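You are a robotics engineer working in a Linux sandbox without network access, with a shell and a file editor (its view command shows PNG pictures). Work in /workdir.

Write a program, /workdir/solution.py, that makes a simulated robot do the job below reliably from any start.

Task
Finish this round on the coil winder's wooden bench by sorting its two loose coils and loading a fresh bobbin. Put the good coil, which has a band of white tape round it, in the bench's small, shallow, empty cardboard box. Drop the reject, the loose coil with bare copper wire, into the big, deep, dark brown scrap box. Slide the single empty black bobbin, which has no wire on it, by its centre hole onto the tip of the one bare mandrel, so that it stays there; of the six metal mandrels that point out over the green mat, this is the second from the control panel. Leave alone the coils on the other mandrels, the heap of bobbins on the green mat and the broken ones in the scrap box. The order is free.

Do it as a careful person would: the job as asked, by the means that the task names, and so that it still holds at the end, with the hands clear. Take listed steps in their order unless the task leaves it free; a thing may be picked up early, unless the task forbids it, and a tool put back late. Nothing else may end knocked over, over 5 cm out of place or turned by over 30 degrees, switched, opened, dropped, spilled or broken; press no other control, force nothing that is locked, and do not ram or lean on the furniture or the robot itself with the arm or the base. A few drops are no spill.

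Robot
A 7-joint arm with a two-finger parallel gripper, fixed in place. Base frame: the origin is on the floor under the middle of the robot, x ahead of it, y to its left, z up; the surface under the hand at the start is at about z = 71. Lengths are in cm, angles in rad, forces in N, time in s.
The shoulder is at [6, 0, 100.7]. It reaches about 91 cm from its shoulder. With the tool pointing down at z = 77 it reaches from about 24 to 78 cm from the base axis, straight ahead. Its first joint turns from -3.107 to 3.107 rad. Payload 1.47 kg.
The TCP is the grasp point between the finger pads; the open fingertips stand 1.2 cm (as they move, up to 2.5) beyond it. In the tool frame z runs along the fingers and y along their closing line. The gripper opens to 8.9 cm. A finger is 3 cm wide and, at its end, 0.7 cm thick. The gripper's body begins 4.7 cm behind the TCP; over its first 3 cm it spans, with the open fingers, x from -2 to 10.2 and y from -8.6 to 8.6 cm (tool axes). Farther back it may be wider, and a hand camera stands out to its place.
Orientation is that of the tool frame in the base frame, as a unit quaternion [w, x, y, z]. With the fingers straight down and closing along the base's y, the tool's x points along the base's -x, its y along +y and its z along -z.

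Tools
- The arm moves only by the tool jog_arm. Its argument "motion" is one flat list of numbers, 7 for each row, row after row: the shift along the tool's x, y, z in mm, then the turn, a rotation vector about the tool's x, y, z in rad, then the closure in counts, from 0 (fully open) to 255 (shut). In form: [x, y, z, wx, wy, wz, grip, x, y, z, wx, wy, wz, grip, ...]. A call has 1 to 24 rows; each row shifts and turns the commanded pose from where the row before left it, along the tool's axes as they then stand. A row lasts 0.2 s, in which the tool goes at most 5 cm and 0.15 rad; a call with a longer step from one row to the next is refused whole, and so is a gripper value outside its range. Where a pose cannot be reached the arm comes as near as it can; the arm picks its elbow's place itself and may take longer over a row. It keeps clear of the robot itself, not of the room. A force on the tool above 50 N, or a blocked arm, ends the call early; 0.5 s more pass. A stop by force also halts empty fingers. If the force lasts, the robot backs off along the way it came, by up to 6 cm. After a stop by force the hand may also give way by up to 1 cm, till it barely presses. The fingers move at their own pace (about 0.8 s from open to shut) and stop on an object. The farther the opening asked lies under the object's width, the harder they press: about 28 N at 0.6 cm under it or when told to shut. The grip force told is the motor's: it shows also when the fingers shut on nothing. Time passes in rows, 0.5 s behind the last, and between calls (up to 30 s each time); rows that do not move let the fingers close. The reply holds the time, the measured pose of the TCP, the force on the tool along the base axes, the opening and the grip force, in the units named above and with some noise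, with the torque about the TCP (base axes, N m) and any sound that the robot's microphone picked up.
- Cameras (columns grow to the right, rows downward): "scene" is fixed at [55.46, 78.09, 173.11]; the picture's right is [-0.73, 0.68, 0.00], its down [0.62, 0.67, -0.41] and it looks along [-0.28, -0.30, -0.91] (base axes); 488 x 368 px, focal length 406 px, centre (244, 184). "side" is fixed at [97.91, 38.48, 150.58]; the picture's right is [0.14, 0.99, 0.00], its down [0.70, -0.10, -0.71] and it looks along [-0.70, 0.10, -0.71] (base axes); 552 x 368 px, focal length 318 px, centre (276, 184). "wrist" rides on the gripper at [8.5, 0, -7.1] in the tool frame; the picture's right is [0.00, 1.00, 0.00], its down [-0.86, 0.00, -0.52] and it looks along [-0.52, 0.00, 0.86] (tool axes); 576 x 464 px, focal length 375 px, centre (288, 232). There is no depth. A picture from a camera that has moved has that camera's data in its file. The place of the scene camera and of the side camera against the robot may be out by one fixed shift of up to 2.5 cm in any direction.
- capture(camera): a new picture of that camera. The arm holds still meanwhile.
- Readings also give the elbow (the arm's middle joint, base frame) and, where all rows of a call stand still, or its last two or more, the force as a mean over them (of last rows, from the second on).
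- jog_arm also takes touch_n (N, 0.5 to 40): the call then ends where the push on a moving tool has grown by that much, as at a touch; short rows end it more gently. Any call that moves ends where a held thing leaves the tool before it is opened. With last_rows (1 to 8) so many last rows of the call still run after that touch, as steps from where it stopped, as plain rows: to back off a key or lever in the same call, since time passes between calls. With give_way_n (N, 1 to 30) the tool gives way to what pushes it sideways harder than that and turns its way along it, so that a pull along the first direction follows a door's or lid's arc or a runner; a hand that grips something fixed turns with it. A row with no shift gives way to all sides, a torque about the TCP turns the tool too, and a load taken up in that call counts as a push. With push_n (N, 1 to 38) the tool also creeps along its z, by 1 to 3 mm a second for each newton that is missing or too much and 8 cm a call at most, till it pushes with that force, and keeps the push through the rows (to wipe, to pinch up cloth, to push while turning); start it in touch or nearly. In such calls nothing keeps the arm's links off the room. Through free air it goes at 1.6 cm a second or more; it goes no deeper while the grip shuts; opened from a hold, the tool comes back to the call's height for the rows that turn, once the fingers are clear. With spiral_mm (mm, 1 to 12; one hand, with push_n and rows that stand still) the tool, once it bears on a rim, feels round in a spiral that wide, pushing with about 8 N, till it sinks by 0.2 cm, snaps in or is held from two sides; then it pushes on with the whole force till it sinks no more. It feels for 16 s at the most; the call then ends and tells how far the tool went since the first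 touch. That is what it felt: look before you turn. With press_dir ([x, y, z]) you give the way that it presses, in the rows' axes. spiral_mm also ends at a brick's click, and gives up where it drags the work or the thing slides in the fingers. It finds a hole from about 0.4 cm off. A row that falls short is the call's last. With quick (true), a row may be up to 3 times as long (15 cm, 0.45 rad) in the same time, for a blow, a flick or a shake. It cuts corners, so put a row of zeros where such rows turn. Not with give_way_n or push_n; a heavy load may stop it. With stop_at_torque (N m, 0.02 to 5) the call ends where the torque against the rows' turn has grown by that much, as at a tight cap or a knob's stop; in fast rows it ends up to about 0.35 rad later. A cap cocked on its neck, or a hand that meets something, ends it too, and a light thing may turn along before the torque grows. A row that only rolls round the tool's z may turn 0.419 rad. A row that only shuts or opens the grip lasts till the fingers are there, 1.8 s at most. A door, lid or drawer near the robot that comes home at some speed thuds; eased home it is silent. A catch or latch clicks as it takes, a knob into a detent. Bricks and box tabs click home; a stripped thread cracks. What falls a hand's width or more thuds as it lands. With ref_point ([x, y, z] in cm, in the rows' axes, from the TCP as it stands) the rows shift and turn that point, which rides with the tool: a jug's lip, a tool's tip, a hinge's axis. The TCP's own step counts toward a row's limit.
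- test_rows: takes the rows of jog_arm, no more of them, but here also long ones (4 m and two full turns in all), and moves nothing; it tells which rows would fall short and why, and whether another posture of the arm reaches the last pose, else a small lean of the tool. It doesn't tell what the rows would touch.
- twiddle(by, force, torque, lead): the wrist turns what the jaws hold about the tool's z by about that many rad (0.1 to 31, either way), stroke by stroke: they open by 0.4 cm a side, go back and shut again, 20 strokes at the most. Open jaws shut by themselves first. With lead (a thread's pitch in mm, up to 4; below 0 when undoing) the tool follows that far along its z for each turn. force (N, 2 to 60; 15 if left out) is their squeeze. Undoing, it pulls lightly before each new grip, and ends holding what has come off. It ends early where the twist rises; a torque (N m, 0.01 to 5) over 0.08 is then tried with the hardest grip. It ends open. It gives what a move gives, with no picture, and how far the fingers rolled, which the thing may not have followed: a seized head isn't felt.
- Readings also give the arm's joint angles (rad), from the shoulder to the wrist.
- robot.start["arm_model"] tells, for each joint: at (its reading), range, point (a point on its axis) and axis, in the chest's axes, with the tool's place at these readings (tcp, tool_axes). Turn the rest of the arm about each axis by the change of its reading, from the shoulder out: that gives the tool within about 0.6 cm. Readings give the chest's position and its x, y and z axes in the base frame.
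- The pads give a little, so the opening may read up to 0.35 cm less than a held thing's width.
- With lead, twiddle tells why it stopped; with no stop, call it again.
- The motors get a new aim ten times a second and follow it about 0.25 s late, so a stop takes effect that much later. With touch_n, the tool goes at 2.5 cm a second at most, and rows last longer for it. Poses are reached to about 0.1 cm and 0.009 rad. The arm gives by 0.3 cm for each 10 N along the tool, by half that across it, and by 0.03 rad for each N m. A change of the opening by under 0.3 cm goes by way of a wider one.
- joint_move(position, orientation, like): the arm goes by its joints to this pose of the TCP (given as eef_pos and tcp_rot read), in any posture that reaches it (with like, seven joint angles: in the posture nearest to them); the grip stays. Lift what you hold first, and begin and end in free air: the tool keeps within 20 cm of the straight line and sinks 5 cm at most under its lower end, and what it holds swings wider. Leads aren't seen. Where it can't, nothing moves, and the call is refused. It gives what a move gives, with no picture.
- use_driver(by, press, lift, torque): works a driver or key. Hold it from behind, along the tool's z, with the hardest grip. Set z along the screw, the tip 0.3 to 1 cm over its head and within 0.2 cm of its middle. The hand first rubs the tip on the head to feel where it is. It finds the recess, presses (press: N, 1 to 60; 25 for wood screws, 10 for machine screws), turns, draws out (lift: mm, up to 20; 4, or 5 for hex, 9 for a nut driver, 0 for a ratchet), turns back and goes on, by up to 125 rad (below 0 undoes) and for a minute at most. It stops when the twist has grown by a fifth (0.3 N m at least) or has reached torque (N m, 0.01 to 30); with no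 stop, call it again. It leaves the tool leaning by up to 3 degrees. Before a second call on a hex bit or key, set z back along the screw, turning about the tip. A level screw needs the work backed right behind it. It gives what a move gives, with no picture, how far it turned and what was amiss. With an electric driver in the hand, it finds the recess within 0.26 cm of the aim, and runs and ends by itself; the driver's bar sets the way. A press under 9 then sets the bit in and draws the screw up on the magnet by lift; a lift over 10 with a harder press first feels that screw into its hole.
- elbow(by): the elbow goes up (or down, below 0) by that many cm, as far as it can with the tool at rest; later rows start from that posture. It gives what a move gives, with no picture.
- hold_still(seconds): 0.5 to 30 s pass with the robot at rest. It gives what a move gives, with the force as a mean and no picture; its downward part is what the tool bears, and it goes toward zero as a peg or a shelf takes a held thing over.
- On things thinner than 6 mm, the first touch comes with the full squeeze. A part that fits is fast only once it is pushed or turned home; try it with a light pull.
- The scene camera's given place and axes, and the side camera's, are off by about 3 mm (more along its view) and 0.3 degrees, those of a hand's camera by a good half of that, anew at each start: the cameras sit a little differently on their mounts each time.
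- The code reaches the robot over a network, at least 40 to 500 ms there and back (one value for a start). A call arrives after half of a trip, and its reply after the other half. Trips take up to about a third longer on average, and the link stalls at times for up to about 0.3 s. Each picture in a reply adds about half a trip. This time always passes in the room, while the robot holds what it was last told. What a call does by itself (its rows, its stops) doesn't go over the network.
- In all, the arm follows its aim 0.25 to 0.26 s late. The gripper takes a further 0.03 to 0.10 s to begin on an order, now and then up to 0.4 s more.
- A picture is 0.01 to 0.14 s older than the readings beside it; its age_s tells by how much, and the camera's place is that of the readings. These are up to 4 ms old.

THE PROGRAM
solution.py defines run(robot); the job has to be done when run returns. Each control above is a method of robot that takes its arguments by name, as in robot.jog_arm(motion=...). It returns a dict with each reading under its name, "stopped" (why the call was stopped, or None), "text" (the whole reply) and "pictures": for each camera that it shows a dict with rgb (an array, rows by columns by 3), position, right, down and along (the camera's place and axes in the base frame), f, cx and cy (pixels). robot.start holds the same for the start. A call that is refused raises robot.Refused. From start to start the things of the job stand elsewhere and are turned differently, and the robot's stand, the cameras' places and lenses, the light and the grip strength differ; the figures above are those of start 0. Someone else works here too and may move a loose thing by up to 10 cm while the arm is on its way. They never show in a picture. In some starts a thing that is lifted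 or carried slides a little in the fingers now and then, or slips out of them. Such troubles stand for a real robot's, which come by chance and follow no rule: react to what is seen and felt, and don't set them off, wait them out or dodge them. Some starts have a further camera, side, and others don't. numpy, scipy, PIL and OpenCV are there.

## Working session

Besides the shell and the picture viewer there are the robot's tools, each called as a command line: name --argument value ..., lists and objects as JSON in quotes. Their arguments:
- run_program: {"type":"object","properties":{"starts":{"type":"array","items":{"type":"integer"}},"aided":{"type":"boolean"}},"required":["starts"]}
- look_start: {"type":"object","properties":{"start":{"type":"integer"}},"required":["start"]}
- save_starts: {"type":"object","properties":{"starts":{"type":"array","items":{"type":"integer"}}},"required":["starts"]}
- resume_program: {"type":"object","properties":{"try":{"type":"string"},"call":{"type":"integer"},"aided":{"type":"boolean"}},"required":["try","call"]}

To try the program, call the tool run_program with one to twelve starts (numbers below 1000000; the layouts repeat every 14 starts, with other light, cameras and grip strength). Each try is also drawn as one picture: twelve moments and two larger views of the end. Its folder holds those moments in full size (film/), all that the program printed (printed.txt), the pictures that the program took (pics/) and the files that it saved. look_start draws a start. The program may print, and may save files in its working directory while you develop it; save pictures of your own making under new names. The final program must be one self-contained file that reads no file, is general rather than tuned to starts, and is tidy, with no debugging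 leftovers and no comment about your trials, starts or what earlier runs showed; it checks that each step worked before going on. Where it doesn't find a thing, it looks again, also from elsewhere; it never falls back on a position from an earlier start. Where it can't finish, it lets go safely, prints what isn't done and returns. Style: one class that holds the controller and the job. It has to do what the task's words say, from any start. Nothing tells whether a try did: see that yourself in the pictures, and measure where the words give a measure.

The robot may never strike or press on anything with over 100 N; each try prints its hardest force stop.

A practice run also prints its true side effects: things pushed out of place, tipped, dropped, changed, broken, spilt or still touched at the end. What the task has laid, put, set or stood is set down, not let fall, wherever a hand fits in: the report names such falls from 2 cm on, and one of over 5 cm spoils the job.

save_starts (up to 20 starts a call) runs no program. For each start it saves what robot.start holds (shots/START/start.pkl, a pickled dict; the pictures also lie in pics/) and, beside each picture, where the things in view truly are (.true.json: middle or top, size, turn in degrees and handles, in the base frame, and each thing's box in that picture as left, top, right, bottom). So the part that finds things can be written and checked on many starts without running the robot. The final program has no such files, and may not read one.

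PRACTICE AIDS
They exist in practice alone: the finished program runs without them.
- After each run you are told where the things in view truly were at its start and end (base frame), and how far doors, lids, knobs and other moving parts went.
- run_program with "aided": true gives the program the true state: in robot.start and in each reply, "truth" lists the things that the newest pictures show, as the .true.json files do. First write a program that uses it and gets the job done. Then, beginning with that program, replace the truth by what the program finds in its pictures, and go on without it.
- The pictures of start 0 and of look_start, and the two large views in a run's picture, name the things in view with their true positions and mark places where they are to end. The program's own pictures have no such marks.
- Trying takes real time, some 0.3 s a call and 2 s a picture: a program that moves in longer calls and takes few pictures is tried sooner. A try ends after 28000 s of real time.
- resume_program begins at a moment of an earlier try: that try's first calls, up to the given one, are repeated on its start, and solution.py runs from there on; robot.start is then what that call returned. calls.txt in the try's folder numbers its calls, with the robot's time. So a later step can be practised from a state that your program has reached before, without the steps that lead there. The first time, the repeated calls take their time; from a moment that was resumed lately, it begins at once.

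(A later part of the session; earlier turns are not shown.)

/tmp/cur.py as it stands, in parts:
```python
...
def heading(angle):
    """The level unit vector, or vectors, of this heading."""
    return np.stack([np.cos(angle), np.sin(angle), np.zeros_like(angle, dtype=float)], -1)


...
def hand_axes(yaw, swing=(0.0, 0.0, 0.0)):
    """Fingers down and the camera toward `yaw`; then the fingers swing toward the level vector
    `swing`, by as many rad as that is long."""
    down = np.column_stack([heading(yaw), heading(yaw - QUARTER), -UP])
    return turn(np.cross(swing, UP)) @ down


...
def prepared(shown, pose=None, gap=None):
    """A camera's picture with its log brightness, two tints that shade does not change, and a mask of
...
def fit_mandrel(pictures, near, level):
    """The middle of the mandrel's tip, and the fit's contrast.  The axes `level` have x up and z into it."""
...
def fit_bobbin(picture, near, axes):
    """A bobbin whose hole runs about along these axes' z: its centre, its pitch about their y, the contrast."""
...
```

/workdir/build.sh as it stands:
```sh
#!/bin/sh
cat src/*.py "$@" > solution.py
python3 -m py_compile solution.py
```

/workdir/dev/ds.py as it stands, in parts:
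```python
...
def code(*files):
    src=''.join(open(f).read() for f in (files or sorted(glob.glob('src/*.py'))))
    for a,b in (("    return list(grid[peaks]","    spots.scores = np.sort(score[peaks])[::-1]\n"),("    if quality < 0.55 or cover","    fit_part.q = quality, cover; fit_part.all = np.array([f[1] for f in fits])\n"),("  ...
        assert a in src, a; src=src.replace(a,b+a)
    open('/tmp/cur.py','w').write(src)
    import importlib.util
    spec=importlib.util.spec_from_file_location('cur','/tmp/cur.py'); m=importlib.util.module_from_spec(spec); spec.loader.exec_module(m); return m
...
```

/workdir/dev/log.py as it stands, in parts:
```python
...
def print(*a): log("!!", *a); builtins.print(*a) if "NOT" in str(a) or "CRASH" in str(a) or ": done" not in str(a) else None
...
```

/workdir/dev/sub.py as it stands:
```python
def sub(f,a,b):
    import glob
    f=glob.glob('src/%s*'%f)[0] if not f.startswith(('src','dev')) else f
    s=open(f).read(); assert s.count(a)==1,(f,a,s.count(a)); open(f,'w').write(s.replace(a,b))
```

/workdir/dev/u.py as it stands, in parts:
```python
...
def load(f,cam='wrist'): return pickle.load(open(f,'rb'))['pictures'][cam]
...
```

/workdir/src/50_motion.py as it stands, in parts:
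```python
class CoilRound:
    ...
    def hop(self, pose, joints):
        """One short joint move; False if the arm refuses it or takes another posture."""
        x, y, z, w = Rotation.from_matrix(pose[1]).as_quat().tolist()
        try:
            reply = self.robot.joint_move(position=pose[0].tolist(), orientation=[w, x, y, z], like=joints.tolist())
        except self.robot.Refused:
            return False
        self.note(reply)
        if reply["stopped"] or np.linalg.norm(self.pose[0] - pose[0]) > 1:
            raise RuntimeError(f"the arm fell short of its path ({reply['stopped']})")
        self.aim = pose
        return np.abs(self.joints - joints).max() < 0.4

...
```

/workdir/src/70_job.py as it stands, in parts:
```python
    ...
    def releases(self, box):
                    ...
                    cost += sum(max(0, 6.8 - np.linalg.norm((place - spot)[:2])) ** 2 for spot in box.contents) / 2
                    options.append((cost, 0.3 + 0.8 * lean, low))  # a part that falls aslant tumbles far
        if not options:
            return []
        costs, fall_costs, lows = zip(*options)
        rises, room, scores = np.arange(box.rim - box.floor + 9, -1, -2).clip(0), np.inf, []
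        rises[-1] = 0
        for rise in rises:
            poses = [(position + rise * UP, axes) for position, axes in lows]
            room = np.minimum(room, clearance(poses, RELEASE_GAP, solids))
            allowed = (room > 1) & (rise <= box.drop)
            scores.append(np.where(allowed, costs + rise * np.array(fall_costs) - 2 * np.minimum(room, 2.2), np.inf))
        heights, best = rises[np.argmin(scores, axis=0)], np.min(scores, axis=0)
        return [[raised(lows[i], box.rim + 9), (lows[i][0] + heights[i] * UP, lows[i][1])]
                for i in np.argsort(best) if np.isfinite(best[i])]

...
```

View /tmp/o.png

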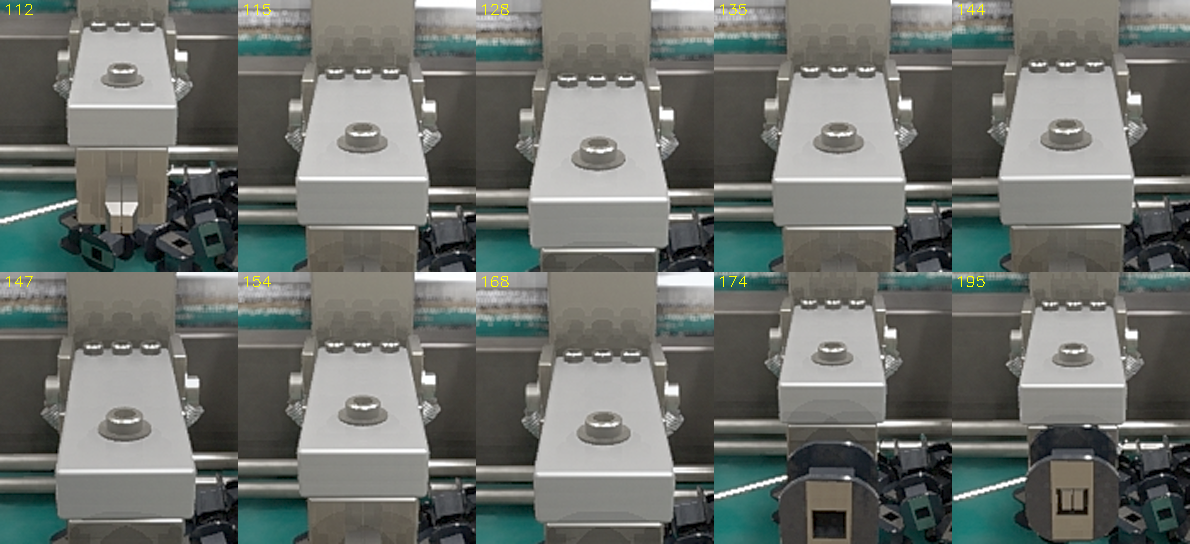

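```bash
cd /workdir && cat runs/034_start606/pics/128_wrist.json | tr -d ' \n' | cut -c1-400; echo; python3 - <<'E'
import cv2,numpy as np,json
for s in "034_start616 035_start609 035_start613 035_start615".split():
    print(s,''.join({'capture':'C','joint_move':'m'}.get(l.split()[3],'j') for l in open('/workdir/runs/%s/calls.txt'%s))[-85:])
ims=[]
for n in (112,115,128,135,144,147,154,168):
    f='/workdir/runs/034_start606/pics/%03d_wrist'%n
    im=cv2.imread(f+'.png'); h,w=im.shape[:2]; j=json.load(open(f+'.json')); print(n,np.round(j.get('position',0),2))
    im=cv2.resize(im[h//2+10:h//2+170,w//2-70:w//2+70],None,fx=2,fy=2,interpolation=cv2.INTER_CUBIC)
    im=np.uint8(255*(im/255.)**0.6); cv2.putText(im,str(n),(3,14),0,0.5,(0,255,255)); ims.append(im)
cv2.imwrite('/tmp/o.png',np.vstack([np.hstack(ims[:4]),np.hstack(ims[4:])]))
E
```

```text
{"position":[32.63,69.4,102.16],"right":[1.0,-0.0028,0.0004],"down":[-0.0011,-0.4949,-0.8689],"along":[0.0025,0.8689,-0.495],"f":375.1,"cx":288.0,"cy":232.0,"age_s":0.099}

034_start616 jjmmmCjjjjjjmmCjmCmCjjjjjmmmjjCjCjCCjjjjjjCjjjjjjjjjjjCjjjjjCjjjjjjjjjjjjjjjjjCjjjmmC
035_start609 mmCjjjjjjmCjmmCjjjjjmmmjjCjCjCCjjjjjCjjjjjjjjjjjCjjjjjCjjjjjjjjjjjjjjjjjjjjjjjCjjjmmC
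035_start613 mmCjjjjjjmmCjmmCjjjjjmmmjjCjCjCCjjjCjjjjjjjjjjjjjjCjjjjjCjjjjjjjjjjjjjjjjjjjjjCjjjmmC
035_start615 jjmmCjmmmCjjjjjmmmmjjCjCjCCjjjjjjCjjjjjjjjjjjjjjCjjjjjCjjjjjjjjjjjjjjjjjjjjjjjCjjjmmC
112 [ 32.74  65.16 102.21]
115 [ 32.73  68.38 102.05]
128 [ 32.63  69.4  102.16]
135 [ 32.69  68.48 102.17]
144 [ 32.8   68.76 102.16]
147 [ 32.55  69.44 102.4 ]
154 [ 32.71  68.28 102.11]
168 [ 32.6   69.37 102.12]
```

View /tmp/o.png

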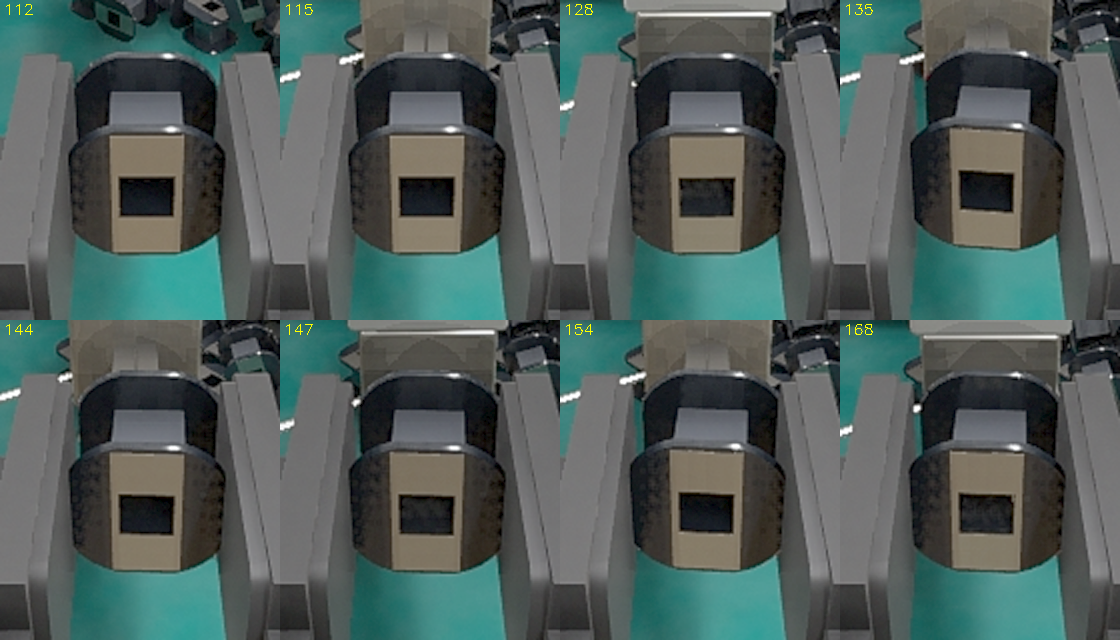

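```bash
cd /workdir && python3 - <<'E'
import glob,re,numpy as np
A=[];M=[]
for r in sorted(glob.glob('runs/0[23]*/log.txt')):
    L=open(r).read().split('\n')
    for i,l in enumerate(L):
        if l.startswith('    press'):
            nx=[x for x in L[i+1:i+4] if 'offset [' in x and not x.startswith('  p')]
            if nx:
                v=np.array(nx[0].split('[')[1].split(']')[0].split(),float); (A if v[2]>0.3 else M).append((round(v[2],2),round(np.hypot(*v[:2]),2),r[5:8]))
A.sort(); M.sort()
print(len(A),'entered: depth pct',np.percentile([a[0] for a in A],[0,5,25,50,75,100]).round(2),'lateral',np.percentile([a[1] for a in A],[50,90,100]).round(2))
print(A[:5]); print(len(M),'missed',M)
E
cat > dev/t_606.py <<'E'
import sys; sys.path.insert(0,'dev')
from ds import *
m=code()
def P(n):
    f='runs/034_start606/pics/%03d_wrist'%n; j={k:np.array(v) if isinstance(v,list) else v for k,v in json.load(open(f+'.json')).items()}
    j['rgb']=cv2.imread(f+'.png')[...,::-1].copy(); return m.prepared(j)
level=m.hand_axes(np.pi/2,np.pi/2*m.heading(np.pi/2))
tip,k=m.fit_mandrel([P(n) for n in (106,109,111)],np.array([32.6,79.2,93.7]),level); print(tip,k)
for n in (112,115,128,135,144,147,154,168):
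    p=P(n); c,pitch,k=m.fit_bobbin(p,p.position-level@m.CAMERA+level@[0,0,1.6],level)
    print(n,(c+0.95*level[:,2]-tip)@level,'in hand',(c-p.position)@level+m.CAMERA,'%.2f k%.2f'%(pitch,k))
E
python3 dev/t_606.py
```

```text
[32.73 78.94 93.76] 3.218979128686514
112 [-0.14  0.08 -4.02] in hand [-0.13  0.07  1.71] -0.03 k3.29
115 [ 0.02  0.04 -0.5 ] in hand [0.19 0.04 2.01] 0.00 k3.42
128 [0.06 0.02 0.44] in hand [0.12 0.13 1.93] 0.00 k3.34
135 [ 0.04  0.01 -0.35] in hand [0.09 0.05 2.06] -0.01 k2.87
144 [-0.04  0.18 -0.25] in hand [0.02 0.11 1.88] -0.01 k3.24
147 [ 0.14 -0.04  0.37] in hand [-0.04  0.14  1.82] -0.03 k3.13
154 [ 0.11  0.03 -0.53] in hand [0.22 0.05 2.08] -0.00 k3.07
168 [ 0.07 -0.07  0.55] in hand [0.17 0.07 2.07] -0.01 k3.13Traceback (most recent call last):
  File "<stdin>", line 11, in <module>
    return _quantile_unchecked(
        a, q, axis, out, overwrite_input, method, keepdims, weights)
    return _ureduce(a,
                    func=_quantile_ureduce_func,
    ...<5 lines>...
                    overwrite_input=overwrite_input,
                    method=method)
    r = func(a, **kwargs)
    result = _quantile(arr,
                       quantiles=q,
    ...<2 lines>...
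                       out=out,
                       weights=wgt)
    slices_having_nans = np.isnan(arr[-1, ...])
                                  ~~~^^^^^^^^^
IndexError: index -1 is out of bounds for axis 0 with size 0
```

```bash
cd /workdir && python3 - <<'E'
import glob,re,numpy as np
A=[];M=[]
for r in sorted(glob.glob('runs/0[123]*/log.txt')):
    L=[l.strip() for l in open(r)]
    for i,l in enumerate(L):
        if l.startswith('press'):
            nx=[x for x in L[i+1:i+4] if x.startswith('offset [')]
            if nx:
                v=np.array(nx[0].split('[')[1].split(']')[0].split(),float); (A if v[2]>0.25 else M).append((float(round(v[2],2)),float(round(np.hypot(*v[:2]),2)),r[5:8]))
A.sort(); M.sort()
print(len(A),'entered: depth pct',np.percentile([a[0] for a in A],[0,5,25,50,75,100]).round(2),'lateral',np.percentile([a[1] for a in A],[50,90,100]).round(2))
print(A[:6]); print(len(M),'missed',M)
E
```

```text
60 entered: depth pct [0.42 0.52 0.57 0.61 0.66 0.84] lateral [0.04 0.07 0.25]
[(0.42, 0.07, '020'), (0.51, 0.01, '019'), (0.51, 0.04, '025'), (0.52, 0.06, '020'), (0.52, 0.08, '030'), (0.52, 0.12, '023')]
13 missed [(-0.17, 0.13, '028'), (-0.16, 0.21, '030'), (-0.15, 0.14, '028'), (-0.14, 0.22, '030'), (-0.1, 0.05, '027'), (-0.1, 0.14, '030'), (-0.09, 0.07, '027'), (-0.09, 0.2, '022'), (-0.06, 0.04, '027'), (-0.06, 0.2, '027'), (-0.03, 0.09, '028'), (-0.01, 0.13, '028'), (0.04, 0.2, '027')]
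```

```bash
cd /workdir && python3 - <<'E'
import sys; sys.path.insert(0,'dev')
from sub import sub
sub('70',"if depth >= 0.45 and np.hypot(up, aside) < 0.4:","if depth > 0.4 and np.hypot(up, aside) < 0.4:")
E
./build.sh && diff runs/035_start615/solution.py solution.py; md5sum solution.py; awk 'length>120' solution.py | wc -l
```

```text
1163c1163
<             if depth >= 0.45 and np.hypot(up, aside) < 0.4:
---
>             if depth > 0.4 and np.hypot(up, aside) < 0.4:
86beb0b658c0b355c36da4493ba892c3  solution.py
0
```

run_program --starts '[700000,700001,700002,700003,700004,700005,700006]'

```text
start 700000: the program ran to its end; ended at 277 s after 134 calls; force stops 0; side effects: none; picture: runs/036_start700000/film.png
truly, at the start (base frame, cm): taped coil middle [37.8, 61.4, 71.9], turned -130.0 degrees; empty packing box middle [62.8, 42.0, 74.5], turned 169.0 degrees; loosely wound reject coil middle [20.6, 49.4, 71.9], turned 113.0 degrees; brown scrap box middle [10.2, 72.2, 78.0], turned -97.0 degrees; empty bobbin middle [32.7, 40.2, 71.9], turned 53.0 degrees; second side A mandrel top [37.6, 79.8, 94.1], turned 0.0 degrees
truly, at the end (base frame, cm): taped coil middle [62.4, 41.0, 72.3], turned 169.0 degrees; empty packing box middle [62.8, 42.0, 74.5], turned 169.0 degrees; loosely wound reject coil middle [7.6, 72.2, 72.3], turned 39.0 degrees; brown scrap box middle [10.2, 72.2, 78.0], turned -97.0 degrees; empty bobbin middle [37.6, 79.9, 93.7], turned -92.0 degrees; second side A mandrel top [37.6, 79.8, 94.1], turned 0.0 degrees; wound coil middle [27.6, 79.8, 93.7], turned 0.0 degrees; tape strip middle [52.0, 70.7, 80.0], turned 4.0 degrees; wound coil middle [47.6, 79.8, 93.7], turned 0.0 degrees
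truly, parts that move: emergency stop knob slides from 0 (shut) to 7 (open) mm: 0 at the start, 0 to 0 on the way, 0 at the end; yellow reset button slides from 0 (shut) to 4 (open) mm: -0 at the start, -0 to -0 on the way, -0 at the end; red stop button slides from 0 (shut) to 4 (open) mm: -0 at the start, -0 to -0 on the way, -0 at the end; turret clamp lever turns from 0 (shut) to 55 (open) degrees: -0 at the start, -0 to -0 on the way, -0 at the end; green start button slides from 0 (shut) to 4 (open) mm: -0 at the start, -0 to -0 on the way, -0 at the end; tape strip length turns from 0 (shut) to 110 (open) degrees: -0.1 at the start, -0.1 to -0.1 on the way, -0.1 at the end; tape strip length turns from 0 (shut) to 110 (open) degrees: -0.1 at the start, -0.1 to -0.1 on the way, -0.1 at the end; tape strip length turns from 0 (shut) to 110 (open) degrees: -0.1 at the start, -0.1 to -0.1 on the way, -0.1 at the end
good coil: done
reject coil: done
empty bobbin: done

start 700001: the program ran to its end; ended at 263 s after 137 calls; force stops 0; side effects: none; picture: runs/036_start700001/film.png
truly, at the start (base frame, cm): taped coil middle [41.1, 49.0, 71.9], turned -30.0 degrees; empty packing box middle [60.3, 36.4, 74.5], turned -128.0 degrees; loosely wound reject coil middle [30.2, 43.3, 71.9], turned 140.0 degrees; brown scrap box middle [3.8, 57.6, 78.0], turned 70.0 degrees; empty bobbin middle [34.8, 27.7, 71.9], turned -7.0 degrees; second side A mandrel top [37.6, 74.8, 94.1], turned 0.0 degrees
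truly, at the end (base frame, cm): taped coil middle [60.2, 36.3, 72.3], turned -106.0 degrees; empty packing box middle [60.3, 36.4, 74.5], turned -128.0 degrees; loosely wound reject coil middle [4.8, 53.7, 72.3], turned 161.0 degrees; brown scrap box middle [3.8, 57.6, 78.0], turned 70.0 degrees; empty bobbin middle [37.6, 74.9, 93.7], turned 0.0 degrees; second side A mandrel top [37.6, 74.8, 94.1], turned 0.0 degrees; tape strip middle [34.4, 65.8, 80.0], turned 4.0 degrees; tape strip middle [38.8, 65.7, 80.0], turned 3.0 degrees; tape strip middle [40.2, 65.8, 80.0], turned 3.0 degrees; tape strip middle [28.7, 65.7, 80.0], turned 4.0 degrees; tape strip middle [41.8, 65.6, 80.0], turned 3.0 degrees; tape strip middle [46.1, 65.7, 80.0], turned 3.0 degrees; wound coil middle [27.6, 74.8, 93.7], turned 0.0 degrees; tape strip middle [52.0, 65.7, 80.0], turned 4.0 degrees; tape strip middle [53.5, 65.7, 80.0], turned 4.0 degrees; wound coil middle [47.6, 74.8, 93.7], turned 0.0 degrees
truly, parts that move: tape strip length turns from 0 (shut) to 110 (open) degrees: -0.1 at the start, -0.1 to -0.1 on the way, -0.1 at the end; tape strip length turns from 0 (shut) to 110 (open) degrees: -0.1 at the start, -0.1 to -0.1 on the way, -0.1 at the end; tape strip length turns from 0 (shut) to 110 (open) degrees: -0.1 at the start, -0.1 to -0.1 on the way, -0.1 at the end; tape strip length turns from 0 (shut) to 110 (open) degrees: -0.1 at the start, -0.1 to -0.1 on the way, -0.1 at the end; tape strip length turns from 0 (shut) to 110 (open) degrees: -0.1 at the start, -0.1 to -0.1 on the way, -0.1 at the end; tape strip length turns from 0 (shut) to 110 (open) degrees: -0.1 at the start, -0.1 to -0.1 on the way, -0.1 at the end; tape strip length turns from 0 (shut)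 to 110 (open) degrees: -0.1 at the start, -0.1 to -0.1 on the way, -0.1 at the end; emergency stop knob slides from 0 (shut) to 7 (open) mm: 0 at the start, 0 to 0 on the way, 0 at the end
good coil: done
reject coil: done
empty bobbin: done

start 700002: the program ran to its end; ended at 257 s after 149 calls; force stops 0; side effects: none; picture: runs/036_start700002/film.png
truly, at the start (base frame, cm): taped coil middle [51.0, -42.1, 71.9], turned 136.0 degrees; empty packing box middle [39.6, -70.9, 74.5], turned 130.0 degrees; loosely wound reject coil middle [44.4, -21.3, 71.9], turned 132.0 degrees; brown scrap box middle [60.2, -8.1, 78.0], turned -177.0 degrees; empty bobbin middle [41.9, -32.0, 71.9], turned 168.0 degrees; second side A mandrel top [69.8, -37.6, 94.1], turned -90.0 degrees
truly, at the end (base frame, cm): taped coil middle [41.8, -73.7, 72.3], turned 146.0 degrees; empty packing box middle [39.6, -70.9, 74.5], turned 130.0 degrees; loosely wound reject coil middle [62.6, -3.7, 72.3], turned 179.0 degrees; brown scrap box middle [60.2, -8.1, 78.0], turned -177.0 degrees; empty bobbin middle [69.9, -37.6, 93.7], turned 0.0 degrees; second side A mandrel top [69.8, -37.6, 94.1], turned -90.0 degrees; tape strip middle [60.7, -38.8, 80.0], turned -87.0 degrees; tape strip middle [60.7, -28.7, 80.0], turned -86.0 degrees; tape strip middle [60.6, -41.8, 80.0], turned -87.0 degrees; tape strip middle [60.7, -46.2, 80.0], turned -87.0 degrees; wound coil middle [69.8, -27.6, 93.7], turned -90.0 degrees; tape strip middle [60.6, -52.0, 80.0], turned -86.0 degrees; tape strip middle [60.7, -53.5, 80.0], turned -86.0 degrees; wound coil middle [69.8, -47.6, 93.7], turned -90.0 degrees
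truly, parts that move: tape strip length turns from 0 (shut) to 110 (open) degrees: -0.1 at the start, -0.1 to -0.1 on the way, -0.1 at the end; tape strip length turns from 0 (shut) to 110 (open) degrees: -0.1 at the start, -0.1 to -0.1 on the way, -0.1 at the end; tape strip length turns from 0 (shut) to 110 (open) degrees: -0.1 at the start, -0.1 to -0.1 on the way, -0.1 at the end; tape strip length turns from 0 (shut) to 110 (open) degrees: -0.1 at the start, -0.1 to -0.1 on the way, -0.1 at the end; emergency stop knob slides from 0 (shut) to 7 (open) mm: 0 at the start, 0 to 0 on the way, 0 at the end; turret clamp lever turns from 0 (shut) to 55 (open) degrees: -0 at the start, -0 to -0 on the way, -0 at the end; yellow reset button slides from 0 (shut) to 4 (open) mm: -0 at the start, -0 to -0 on the way, -0 at the end; red stop button slides from 0 (shut) to 4 (open) mm: -0 at the start, -0 to -0 on the way, -0 at the end
good coil: done
reject coil: done
empty bobbin: done

start 700003: the program ran to its end; ended at 262 s after 139 calls; force stops 0; side effects: none; picture: runs/036_start700003/film.png
truly, at the start (base frame, cm): taped coil middle [40.9, 58.8, 71.9], turned 2.0 degrees; empty packing box middle [63.3, 37.9, 74.5], turned -1.0 degrees; loosely wound reject coil middle [28.1, 55.8, 71.9], turned -111.0 degrees; brown scrap box middle [1.8, 74.0, 78.0], turned -32.0 degrees; empty bobbin middle [35.4, 36.8, 71.9], turned -101.0 degrees; second side A mandrel top [37.6, 79.8, 94.1], turned 0.0 degrees; wound coil middle [27.6, 79.8, 93.7], turned 0.0 degrees; tape strip middle [33.0, 70.9, 80.0], turned 4.0 degrees; tape strip middle [34.4, 70.8, 80.0], turned 4.0 degrees; tape strip middle [35.9, 70.9, 80.0], turned 4.0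 degrees; tape strip middle [37.4, 70.9, 80.0], turned 4.0 degrees; tape strip middle [38.8, 70.7, 80.0], turned 3.0 degrees; tape strip middle [40.2, 70.8, 80.0], turned 3.0 degrees; tape strip length middle [35.8, 72.2, 80.0], turned to -0.1 degrees (shut 0.0, open 110.0); tape strip length middle [37.3, 72.1, 80.0], turned to -0.1 degrees (shut 0.0, open 110.0); tape strip middle [41.8, 70.6, 80.0], turned 3.0 degrees
truly, at the end (base frame, cm): taped coil middle [64.6, 38.9, 72.3], turned -69.0 degrees; empty packing box middle [63.3, 37.9, 74.5], turned -1.0 degrees; loosely wound reject coil middle [-3.7, 71.7, 72.3], turned 54.0 degrees; brown scrap box middle [1.8, 74.0, 78.0], turned -32.0 degrees; empty bobbin middle [37.6, 79.9, 93.7], turned 0.0 degrees; second side A mandrel top [37.6, 79.8, 94.1], turned 0.0 degrees; tape strip middle [38.8, 70.7, 80.0], turned 3.0 degrees; tape strip middle [41.8, 70.6, 80.0], turned 3.0 degrees; tape strip length middle [44.6, 72.0, 80.0], turned to -0.1 degrees (shut 0.0, open 110.0); tape strip length middle [46.1, 71.9, 80.0], turned to -0.1 degrees (shut 0.0, open 110.0); tape strip middle [49.1, 70.9, 80.0], turned 4.0 degrees; tape strip length middle [47.6, 72.1, 80.0], turned to -0.1 degrees (shut 0.0, open 110.0); tape strip length middle [44.5, 73.2, 80.0], turned to 0.1 degrees (shut 0.0, open 110.0); tape strip middle [50.6, 70.9, 80.0], turned 4.0 degrees; wound coil middle [27.6, 79.8, 93.7], turned 0.0 degrees; tape strip length middle [46.0, 73.1, 80.0], turned to 0.1 degrees (shut 0.0, open 110.0)
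truly, parts that move: tape strip length turns from 0 (shut) to 110 (open) degrees: -0.1 at the start, -0.1 to -0.1 on the way, -0.1 at the end; tape strip length turns from 0 (shut) to 110 (open) degrees: -0.1 at the start, -0.1 to -0.1 on the way, -0.1 at the end; turret clamp lever turns from 0 (shut) to 55 (open) degrees: -0 at the start, -0 to -0 on the way, -0 at the end; red stop button slides from 0 (shut) to 4 (open) mm: -0 at the start, -0 to -0 on the way, -0 at the end; emergency stop knob slides from 0 (shut) to 7 (open) mm: 0 at the start, 0 to 0 on the way, 0 at the end; yellow reset button slides from 0 (shut) to 4 (open) mm: -0 at the start, -0 to -0 on the way, -0 at the end; green start button slides from 0 (shut) to 4 (open) mm: -0 at the start, -0 to -0 on the way, -0 at the end; tape strip length turns from 0 (shut) to 110 (open) degrees: -0.1 at the start, -0.1 to -0.1 on the way, -0.1 at the end
good coil: done
reject coil: done
empty bobbin: done

start 700004: the program ran to its end; ended at 246 s after 136 calls; force stops 0; side effects: none; picture: runs/036_start700004/film.png
truly, at the start (base frame, cm): taped coil middle [37.2, 49.7, 71.9], turned -76.0 degrees; empty packing box middle [64.1, 40.0, 74.5], turned -105.0 degrees; loosely wound reject coil middle [20.8, 44.9, 71.9], turned -80.0 degrees; brown scrap box middle [5.7, 65.1, 78.0], turned 18.0 degrees; empty bobbin middle [31.9, 36.2, 71.9], turned 51.0 degrees; second side A mandrel top [32.6, 79.8, 94.1], turned 0.0 degrees; emergency stop knob middle [-5.5, 81.0, 94.6], slid to 0.0 (shut 0.0, open 0.7); yellow reset button middle [-1.3, 83.0, 93.5], slid to -0.0 (shut 0.0, open 0.4); red stop button middle [2.9, 84.1, 93.3], slid to -0.0 (shut 0.0, open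 0.4); broken bobbin middle [10.5, 60.9, 72.3], turned 14.0 degrees
truly, at the end (base frame, cm): taped coil middle [65.3, 41.6, 72.3], turned 144.0 degrees; empty packing box middle [64.2, 40.1, 74.5], turned -105.0 degrees; loosely wound reject coil middle [3.0, 62.3, 72.3], turned -79.0 degrees; brown scrap box middle [5.7, 65.1, 78.0], turned 18.0 degrees; empty bobbin middle [32.6, 79.9, 93.7], turned -90.0 degrees; second side A mandrel top [32.6, 79.8, 94.1], turned 0.0 degrees; tape strip middle [29.4, 70.8, 80.0], turned 4.0 degrees; tape strip middle [33.8, 70.7, 80.0], turned 3.0 degrees; tape strip middle [35.2, 70.8, 80.0], turned 3.0 degrees; tape strip middle [36.8, 70.6, 80.0], turned 3.0 degrees; tape strip middle [23.7, 70.7, 80.0], turned 4.0 degrees; tape strip middle [41.1, 70.7, 80.0], turned 3.0 degrees; wound coil middle [22.6, 79.8, 93.7], turned 0.0 degrees; broken bobbin middle [10.5, 60.9, 72.3], turned 14.0 degrees; tape strip middle [47.0, 70.7, 80.0], turned 4.0 degrees; tape strip middle [48.5, 70.7, 80.0], turned 4.0 degrees
truly, parts that move: emergency stop knob slides from 0 (shut) to 7 (open) mm: 0 at the start, 0 to 0 on the way, 0 at the end; yellow reset button slides from 0 (shut) to 4 (open) mm: -0 at the start, -0 to -0 on the way, -0 at the end; red stop button slides from 0 (shut) to 4 (open) mm: -0 at the start, -0 to -0 on the way, -0 at the end; turret clamp lever turns from 0 (shut) to 55 (open) degrees: -0 at the start, -0 to -0 on the way, -0 at the end; green start button slides from 0 (shut) to 4 (open) mm: -0 at the start, -0 to -0 on the way, -0 at the end; tape strip length turns from 0 (shut) to 110 (open) degrees: -0 at the start, -0.1 to -0 on the way, -0.1 at the end; tape strip length turns from 0 (shut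) to 110 (open) degrees: -0.1 at the start, -0.1 to -0.1 on the way, -0.1 at the end; tape strip length turns from 0 (shut) to 110 (open) degrees: -0.1 at the start, -0.1 to -0.1 on the way, -0.1 at the end
good coil: done
reject coil: done
empty bobbin: done

start 700005: the program ran to its end; ended at 230 s after 135 calls; force stops 0; side effects: none; picture: runs/036_start700005/film.png
truly, at the start (base frame, cm): taped coil middle [41.8, 65.0, 71.9], turned -174.0 degrees; empty packing box middle [65.9, 45.7, 74.5], turned -140.0 degrees; loosely wound reject coil middle [18.7, 52.9, 71.9], turned -51.0 degrees; brown scrap box middle [4.8, 68.7, 78.0], turned 87.0 degrees; empty bobbin middle [36.5, 48.6, 71.9], turned 72.0 degrees; second side A mandrel top [37.6, 79.8, 94.1], turned 0.0 degrees
truly, at the end (base frame, cm): taped coil middle [68.1, 48.1, 72.3], turned 65.0 degrees; empty packing box middle [65.9, 45.7, 74.5], turned -140.0 degrees; loosely wound reject coil middle [4.9, 64.0, 72.3], turned 79.0 degrees; brown scrap box middle [4.8, 68.7, 78.0], turned 87.0 degrees; empty bobbin middle [37.6, 79.9, 93.7], turned -92.0 degrees; second side A mandrel top [37.6, 79.8, 94.1], turned 0.0 degrees; wound coil middle [27.6, 79.8, 93.7], turned 0.0 degrees; wound coil middle [47.6, 79.8, 93.7], turned 0.0 degrees
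truly, parts that move: emergency stop knob slides from 0 (shut) to 7 (open) mm: 0 at the start, 0 to 0 on the way, 0 at the end; yellow reset button slides from 0 (shut) to 4 (open) mm: -0 at the start, -0 to -0 on the way, -0 at the end; turret clamp lever turns from 0 (shut) to 55 (open) degrees: -0 at the start, -0 to -0 on the way, -0 at the end; red stop button slides from 0 (shut) to 4 (open) mm: -0 at the start, -0 to -0 on the way, -0 at the end; green start button slides from 0 (shut) to 4 (open) mm: -0 at the start, -0 to -0 on the way, -0 at the end; tape strip length turns from 0 (shut) to 110 (open) degrees: -0.1 at the start, -0.1 to -0.1 on the way, -0.1 at the end; tape strip length turns from 0 (shut) to 110 (open) degrees: 0.1 at the start, 0.1 to 0.1 on the way, 0.1 at the end; tape strip length turns from 0 (shut) to 110 (open) degrees: -0.1 at the start, -0.1 to -0.1 on the way, -0.1 at the end
good coil: done
reject coil: done
empty bobbin: done

start 700006: the program ran to its end; ended at 271 s after 138 calls; force stops 0; side effects: none; picture: runs/036_start700006/film.png
truly, at the start (base frame, cm): taped coil middle [40.6, 48.2, 71.9], turned -158.0 degrees; empty packing box middle [51.4, 34.0, 74.5], turned -24.0 degrees; loosely wound reject coil middle [33.4, 45.2, 71.9], turned -120.0 degrees; brown scrap box middle [9.8, 62.3, 78.0], turned -17.0 degrees; empty bobbin middle [36.2, 28.0, 71.9], turned -56.0 degrees; second side A mandrel top [37.6, 74.8, 94.1], turned 0.0 degrees; wound coil middle [27.6, 74.8, 93.7], turned 0.0 degrees; tape strip middle [34.4, 65.8, 80.0], turned 4.0 degrees; tape strip middle [33.0, 65.9, 80.0], turned 4.0 degrees; wound coil middle [47.6, 74.8, 93.7], turned 0.0 degrees; tape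 strip middle [30.1, 65.9, 80.0], turned 4.0 degrees; tape strip middle [31.5, 66.0, 80.0], turned 4.0 degrees; tape strip middle [28.7, 65.7, 80.0], turned 4.0 degrees; tape strip middle [35.9, 65.9, 80.0], turned 4.0 degrees; tape strip middle [37.4, 65.9, 80.0], turned 4.0 degrees; tape strip middle [38.8, 65.7, 80.0], turned 3.0 degrees
truly, at the end (base frame, cm): taped coil middle [51.3, 34.1, 72.3], turned 180.0 degrees; empty packing box middle [51.4, 34.0, 74.5], turned -24.0 degrees; loosely wound reject coil middle [5.5, 61.5, 72.3], turned -18.0 degrees; brown scrap box middle [9.8, 62.3, 78.0], turned -17.0 degrees; empty bobbin middle [37.6, 74.9, 93.7], turned 0.0 degrees; second side A mandrel top [37.6, 74.8, 94.1], turned 0.0 degrees; tape strip middle [38.8, 65.7, 80.0], turned 3.0 degrees; tape strip middle [41.8, 65.6, 80.0], turned 3.0 degrees; tape strip length middle [28.5, 68.1, 80.0], turned to 0.1 degrees (shut 0.0, open 110.0); wound coil middle [27.6, 74.8, 93.7], turned 0.0 degrees; tape strip length middle [28.4, 69.3, 80.0], turned to 0.0 degrees (shut 0.0, open 110.0); wound coil middle [47.6, 74.8, 93.7], turned 0.0 degrees; tape strip length middle [32.5, 71.9, 80.0], turned to 0.0 degrees (shut 0.0, open 110.0); tape strip length middle [31.0, 72.0, 80.0], turned to -0.3 degrees (shut 0.0, open 110.0); tape strip length middle [29.6, 71.9, 80.0], turned to -0.2 degrees (shut 0.0, open 110.0); tape strip length middle [28.2, 71.7, 80.0], turned to 0.0 degrees (shut 0.0, open 110.0)
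truly, parts that move: turret clamp lever turns from 0 (shut) to 55 (open) degrees: -0 at the start, -0 to -0 on the way, -0 at the end; tape strip length turns from 0 (shut) to 110 (open) degrees: -0.1 at the start, -0.1 to -0.1 on the way, -0.1 at the end; tape strip length turns from 0 (shut) to 110 (open) degrees: -0.1 at the start, -0.1 to -0.1 on the way, -0.1 at the end; tape strip length turns from 0 (shut) to 110 (open) degrees: 0.1 at the start, 0.1 to 0.1 on the way, 0.1 at the end; tape strip length turns from 0 (shut) to 110 (open) degrees: -0.1 at the start, -0.1 to -0.1 on the way, -0.1 at the end; emergency stop knob slides from 0 (shut) to 7 (open) mm: 0 at the start, 0 to 0 on the way, 0 at the end; yellow reset button slides from 0 (shut) to 4 (open) mm: -0 at the start, -0 to -0 on the way, -0 at the end; red stop button slides from 0 (shut) to 4 (open) mm: -0 at the start, -0 to -0 on the way, -0 at the end
good coil: done
reject coil: done
empty bobbin: done
```

```bash
cd /workdir && md5sum solution.py runs/036_start700006/solution.py
```

```text
86beb0b658c0b355c36da4493ba892c3  solution.py
86beb0b658c0b355c36da4493ba892c3  runs/036_start700006/solution.py
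```

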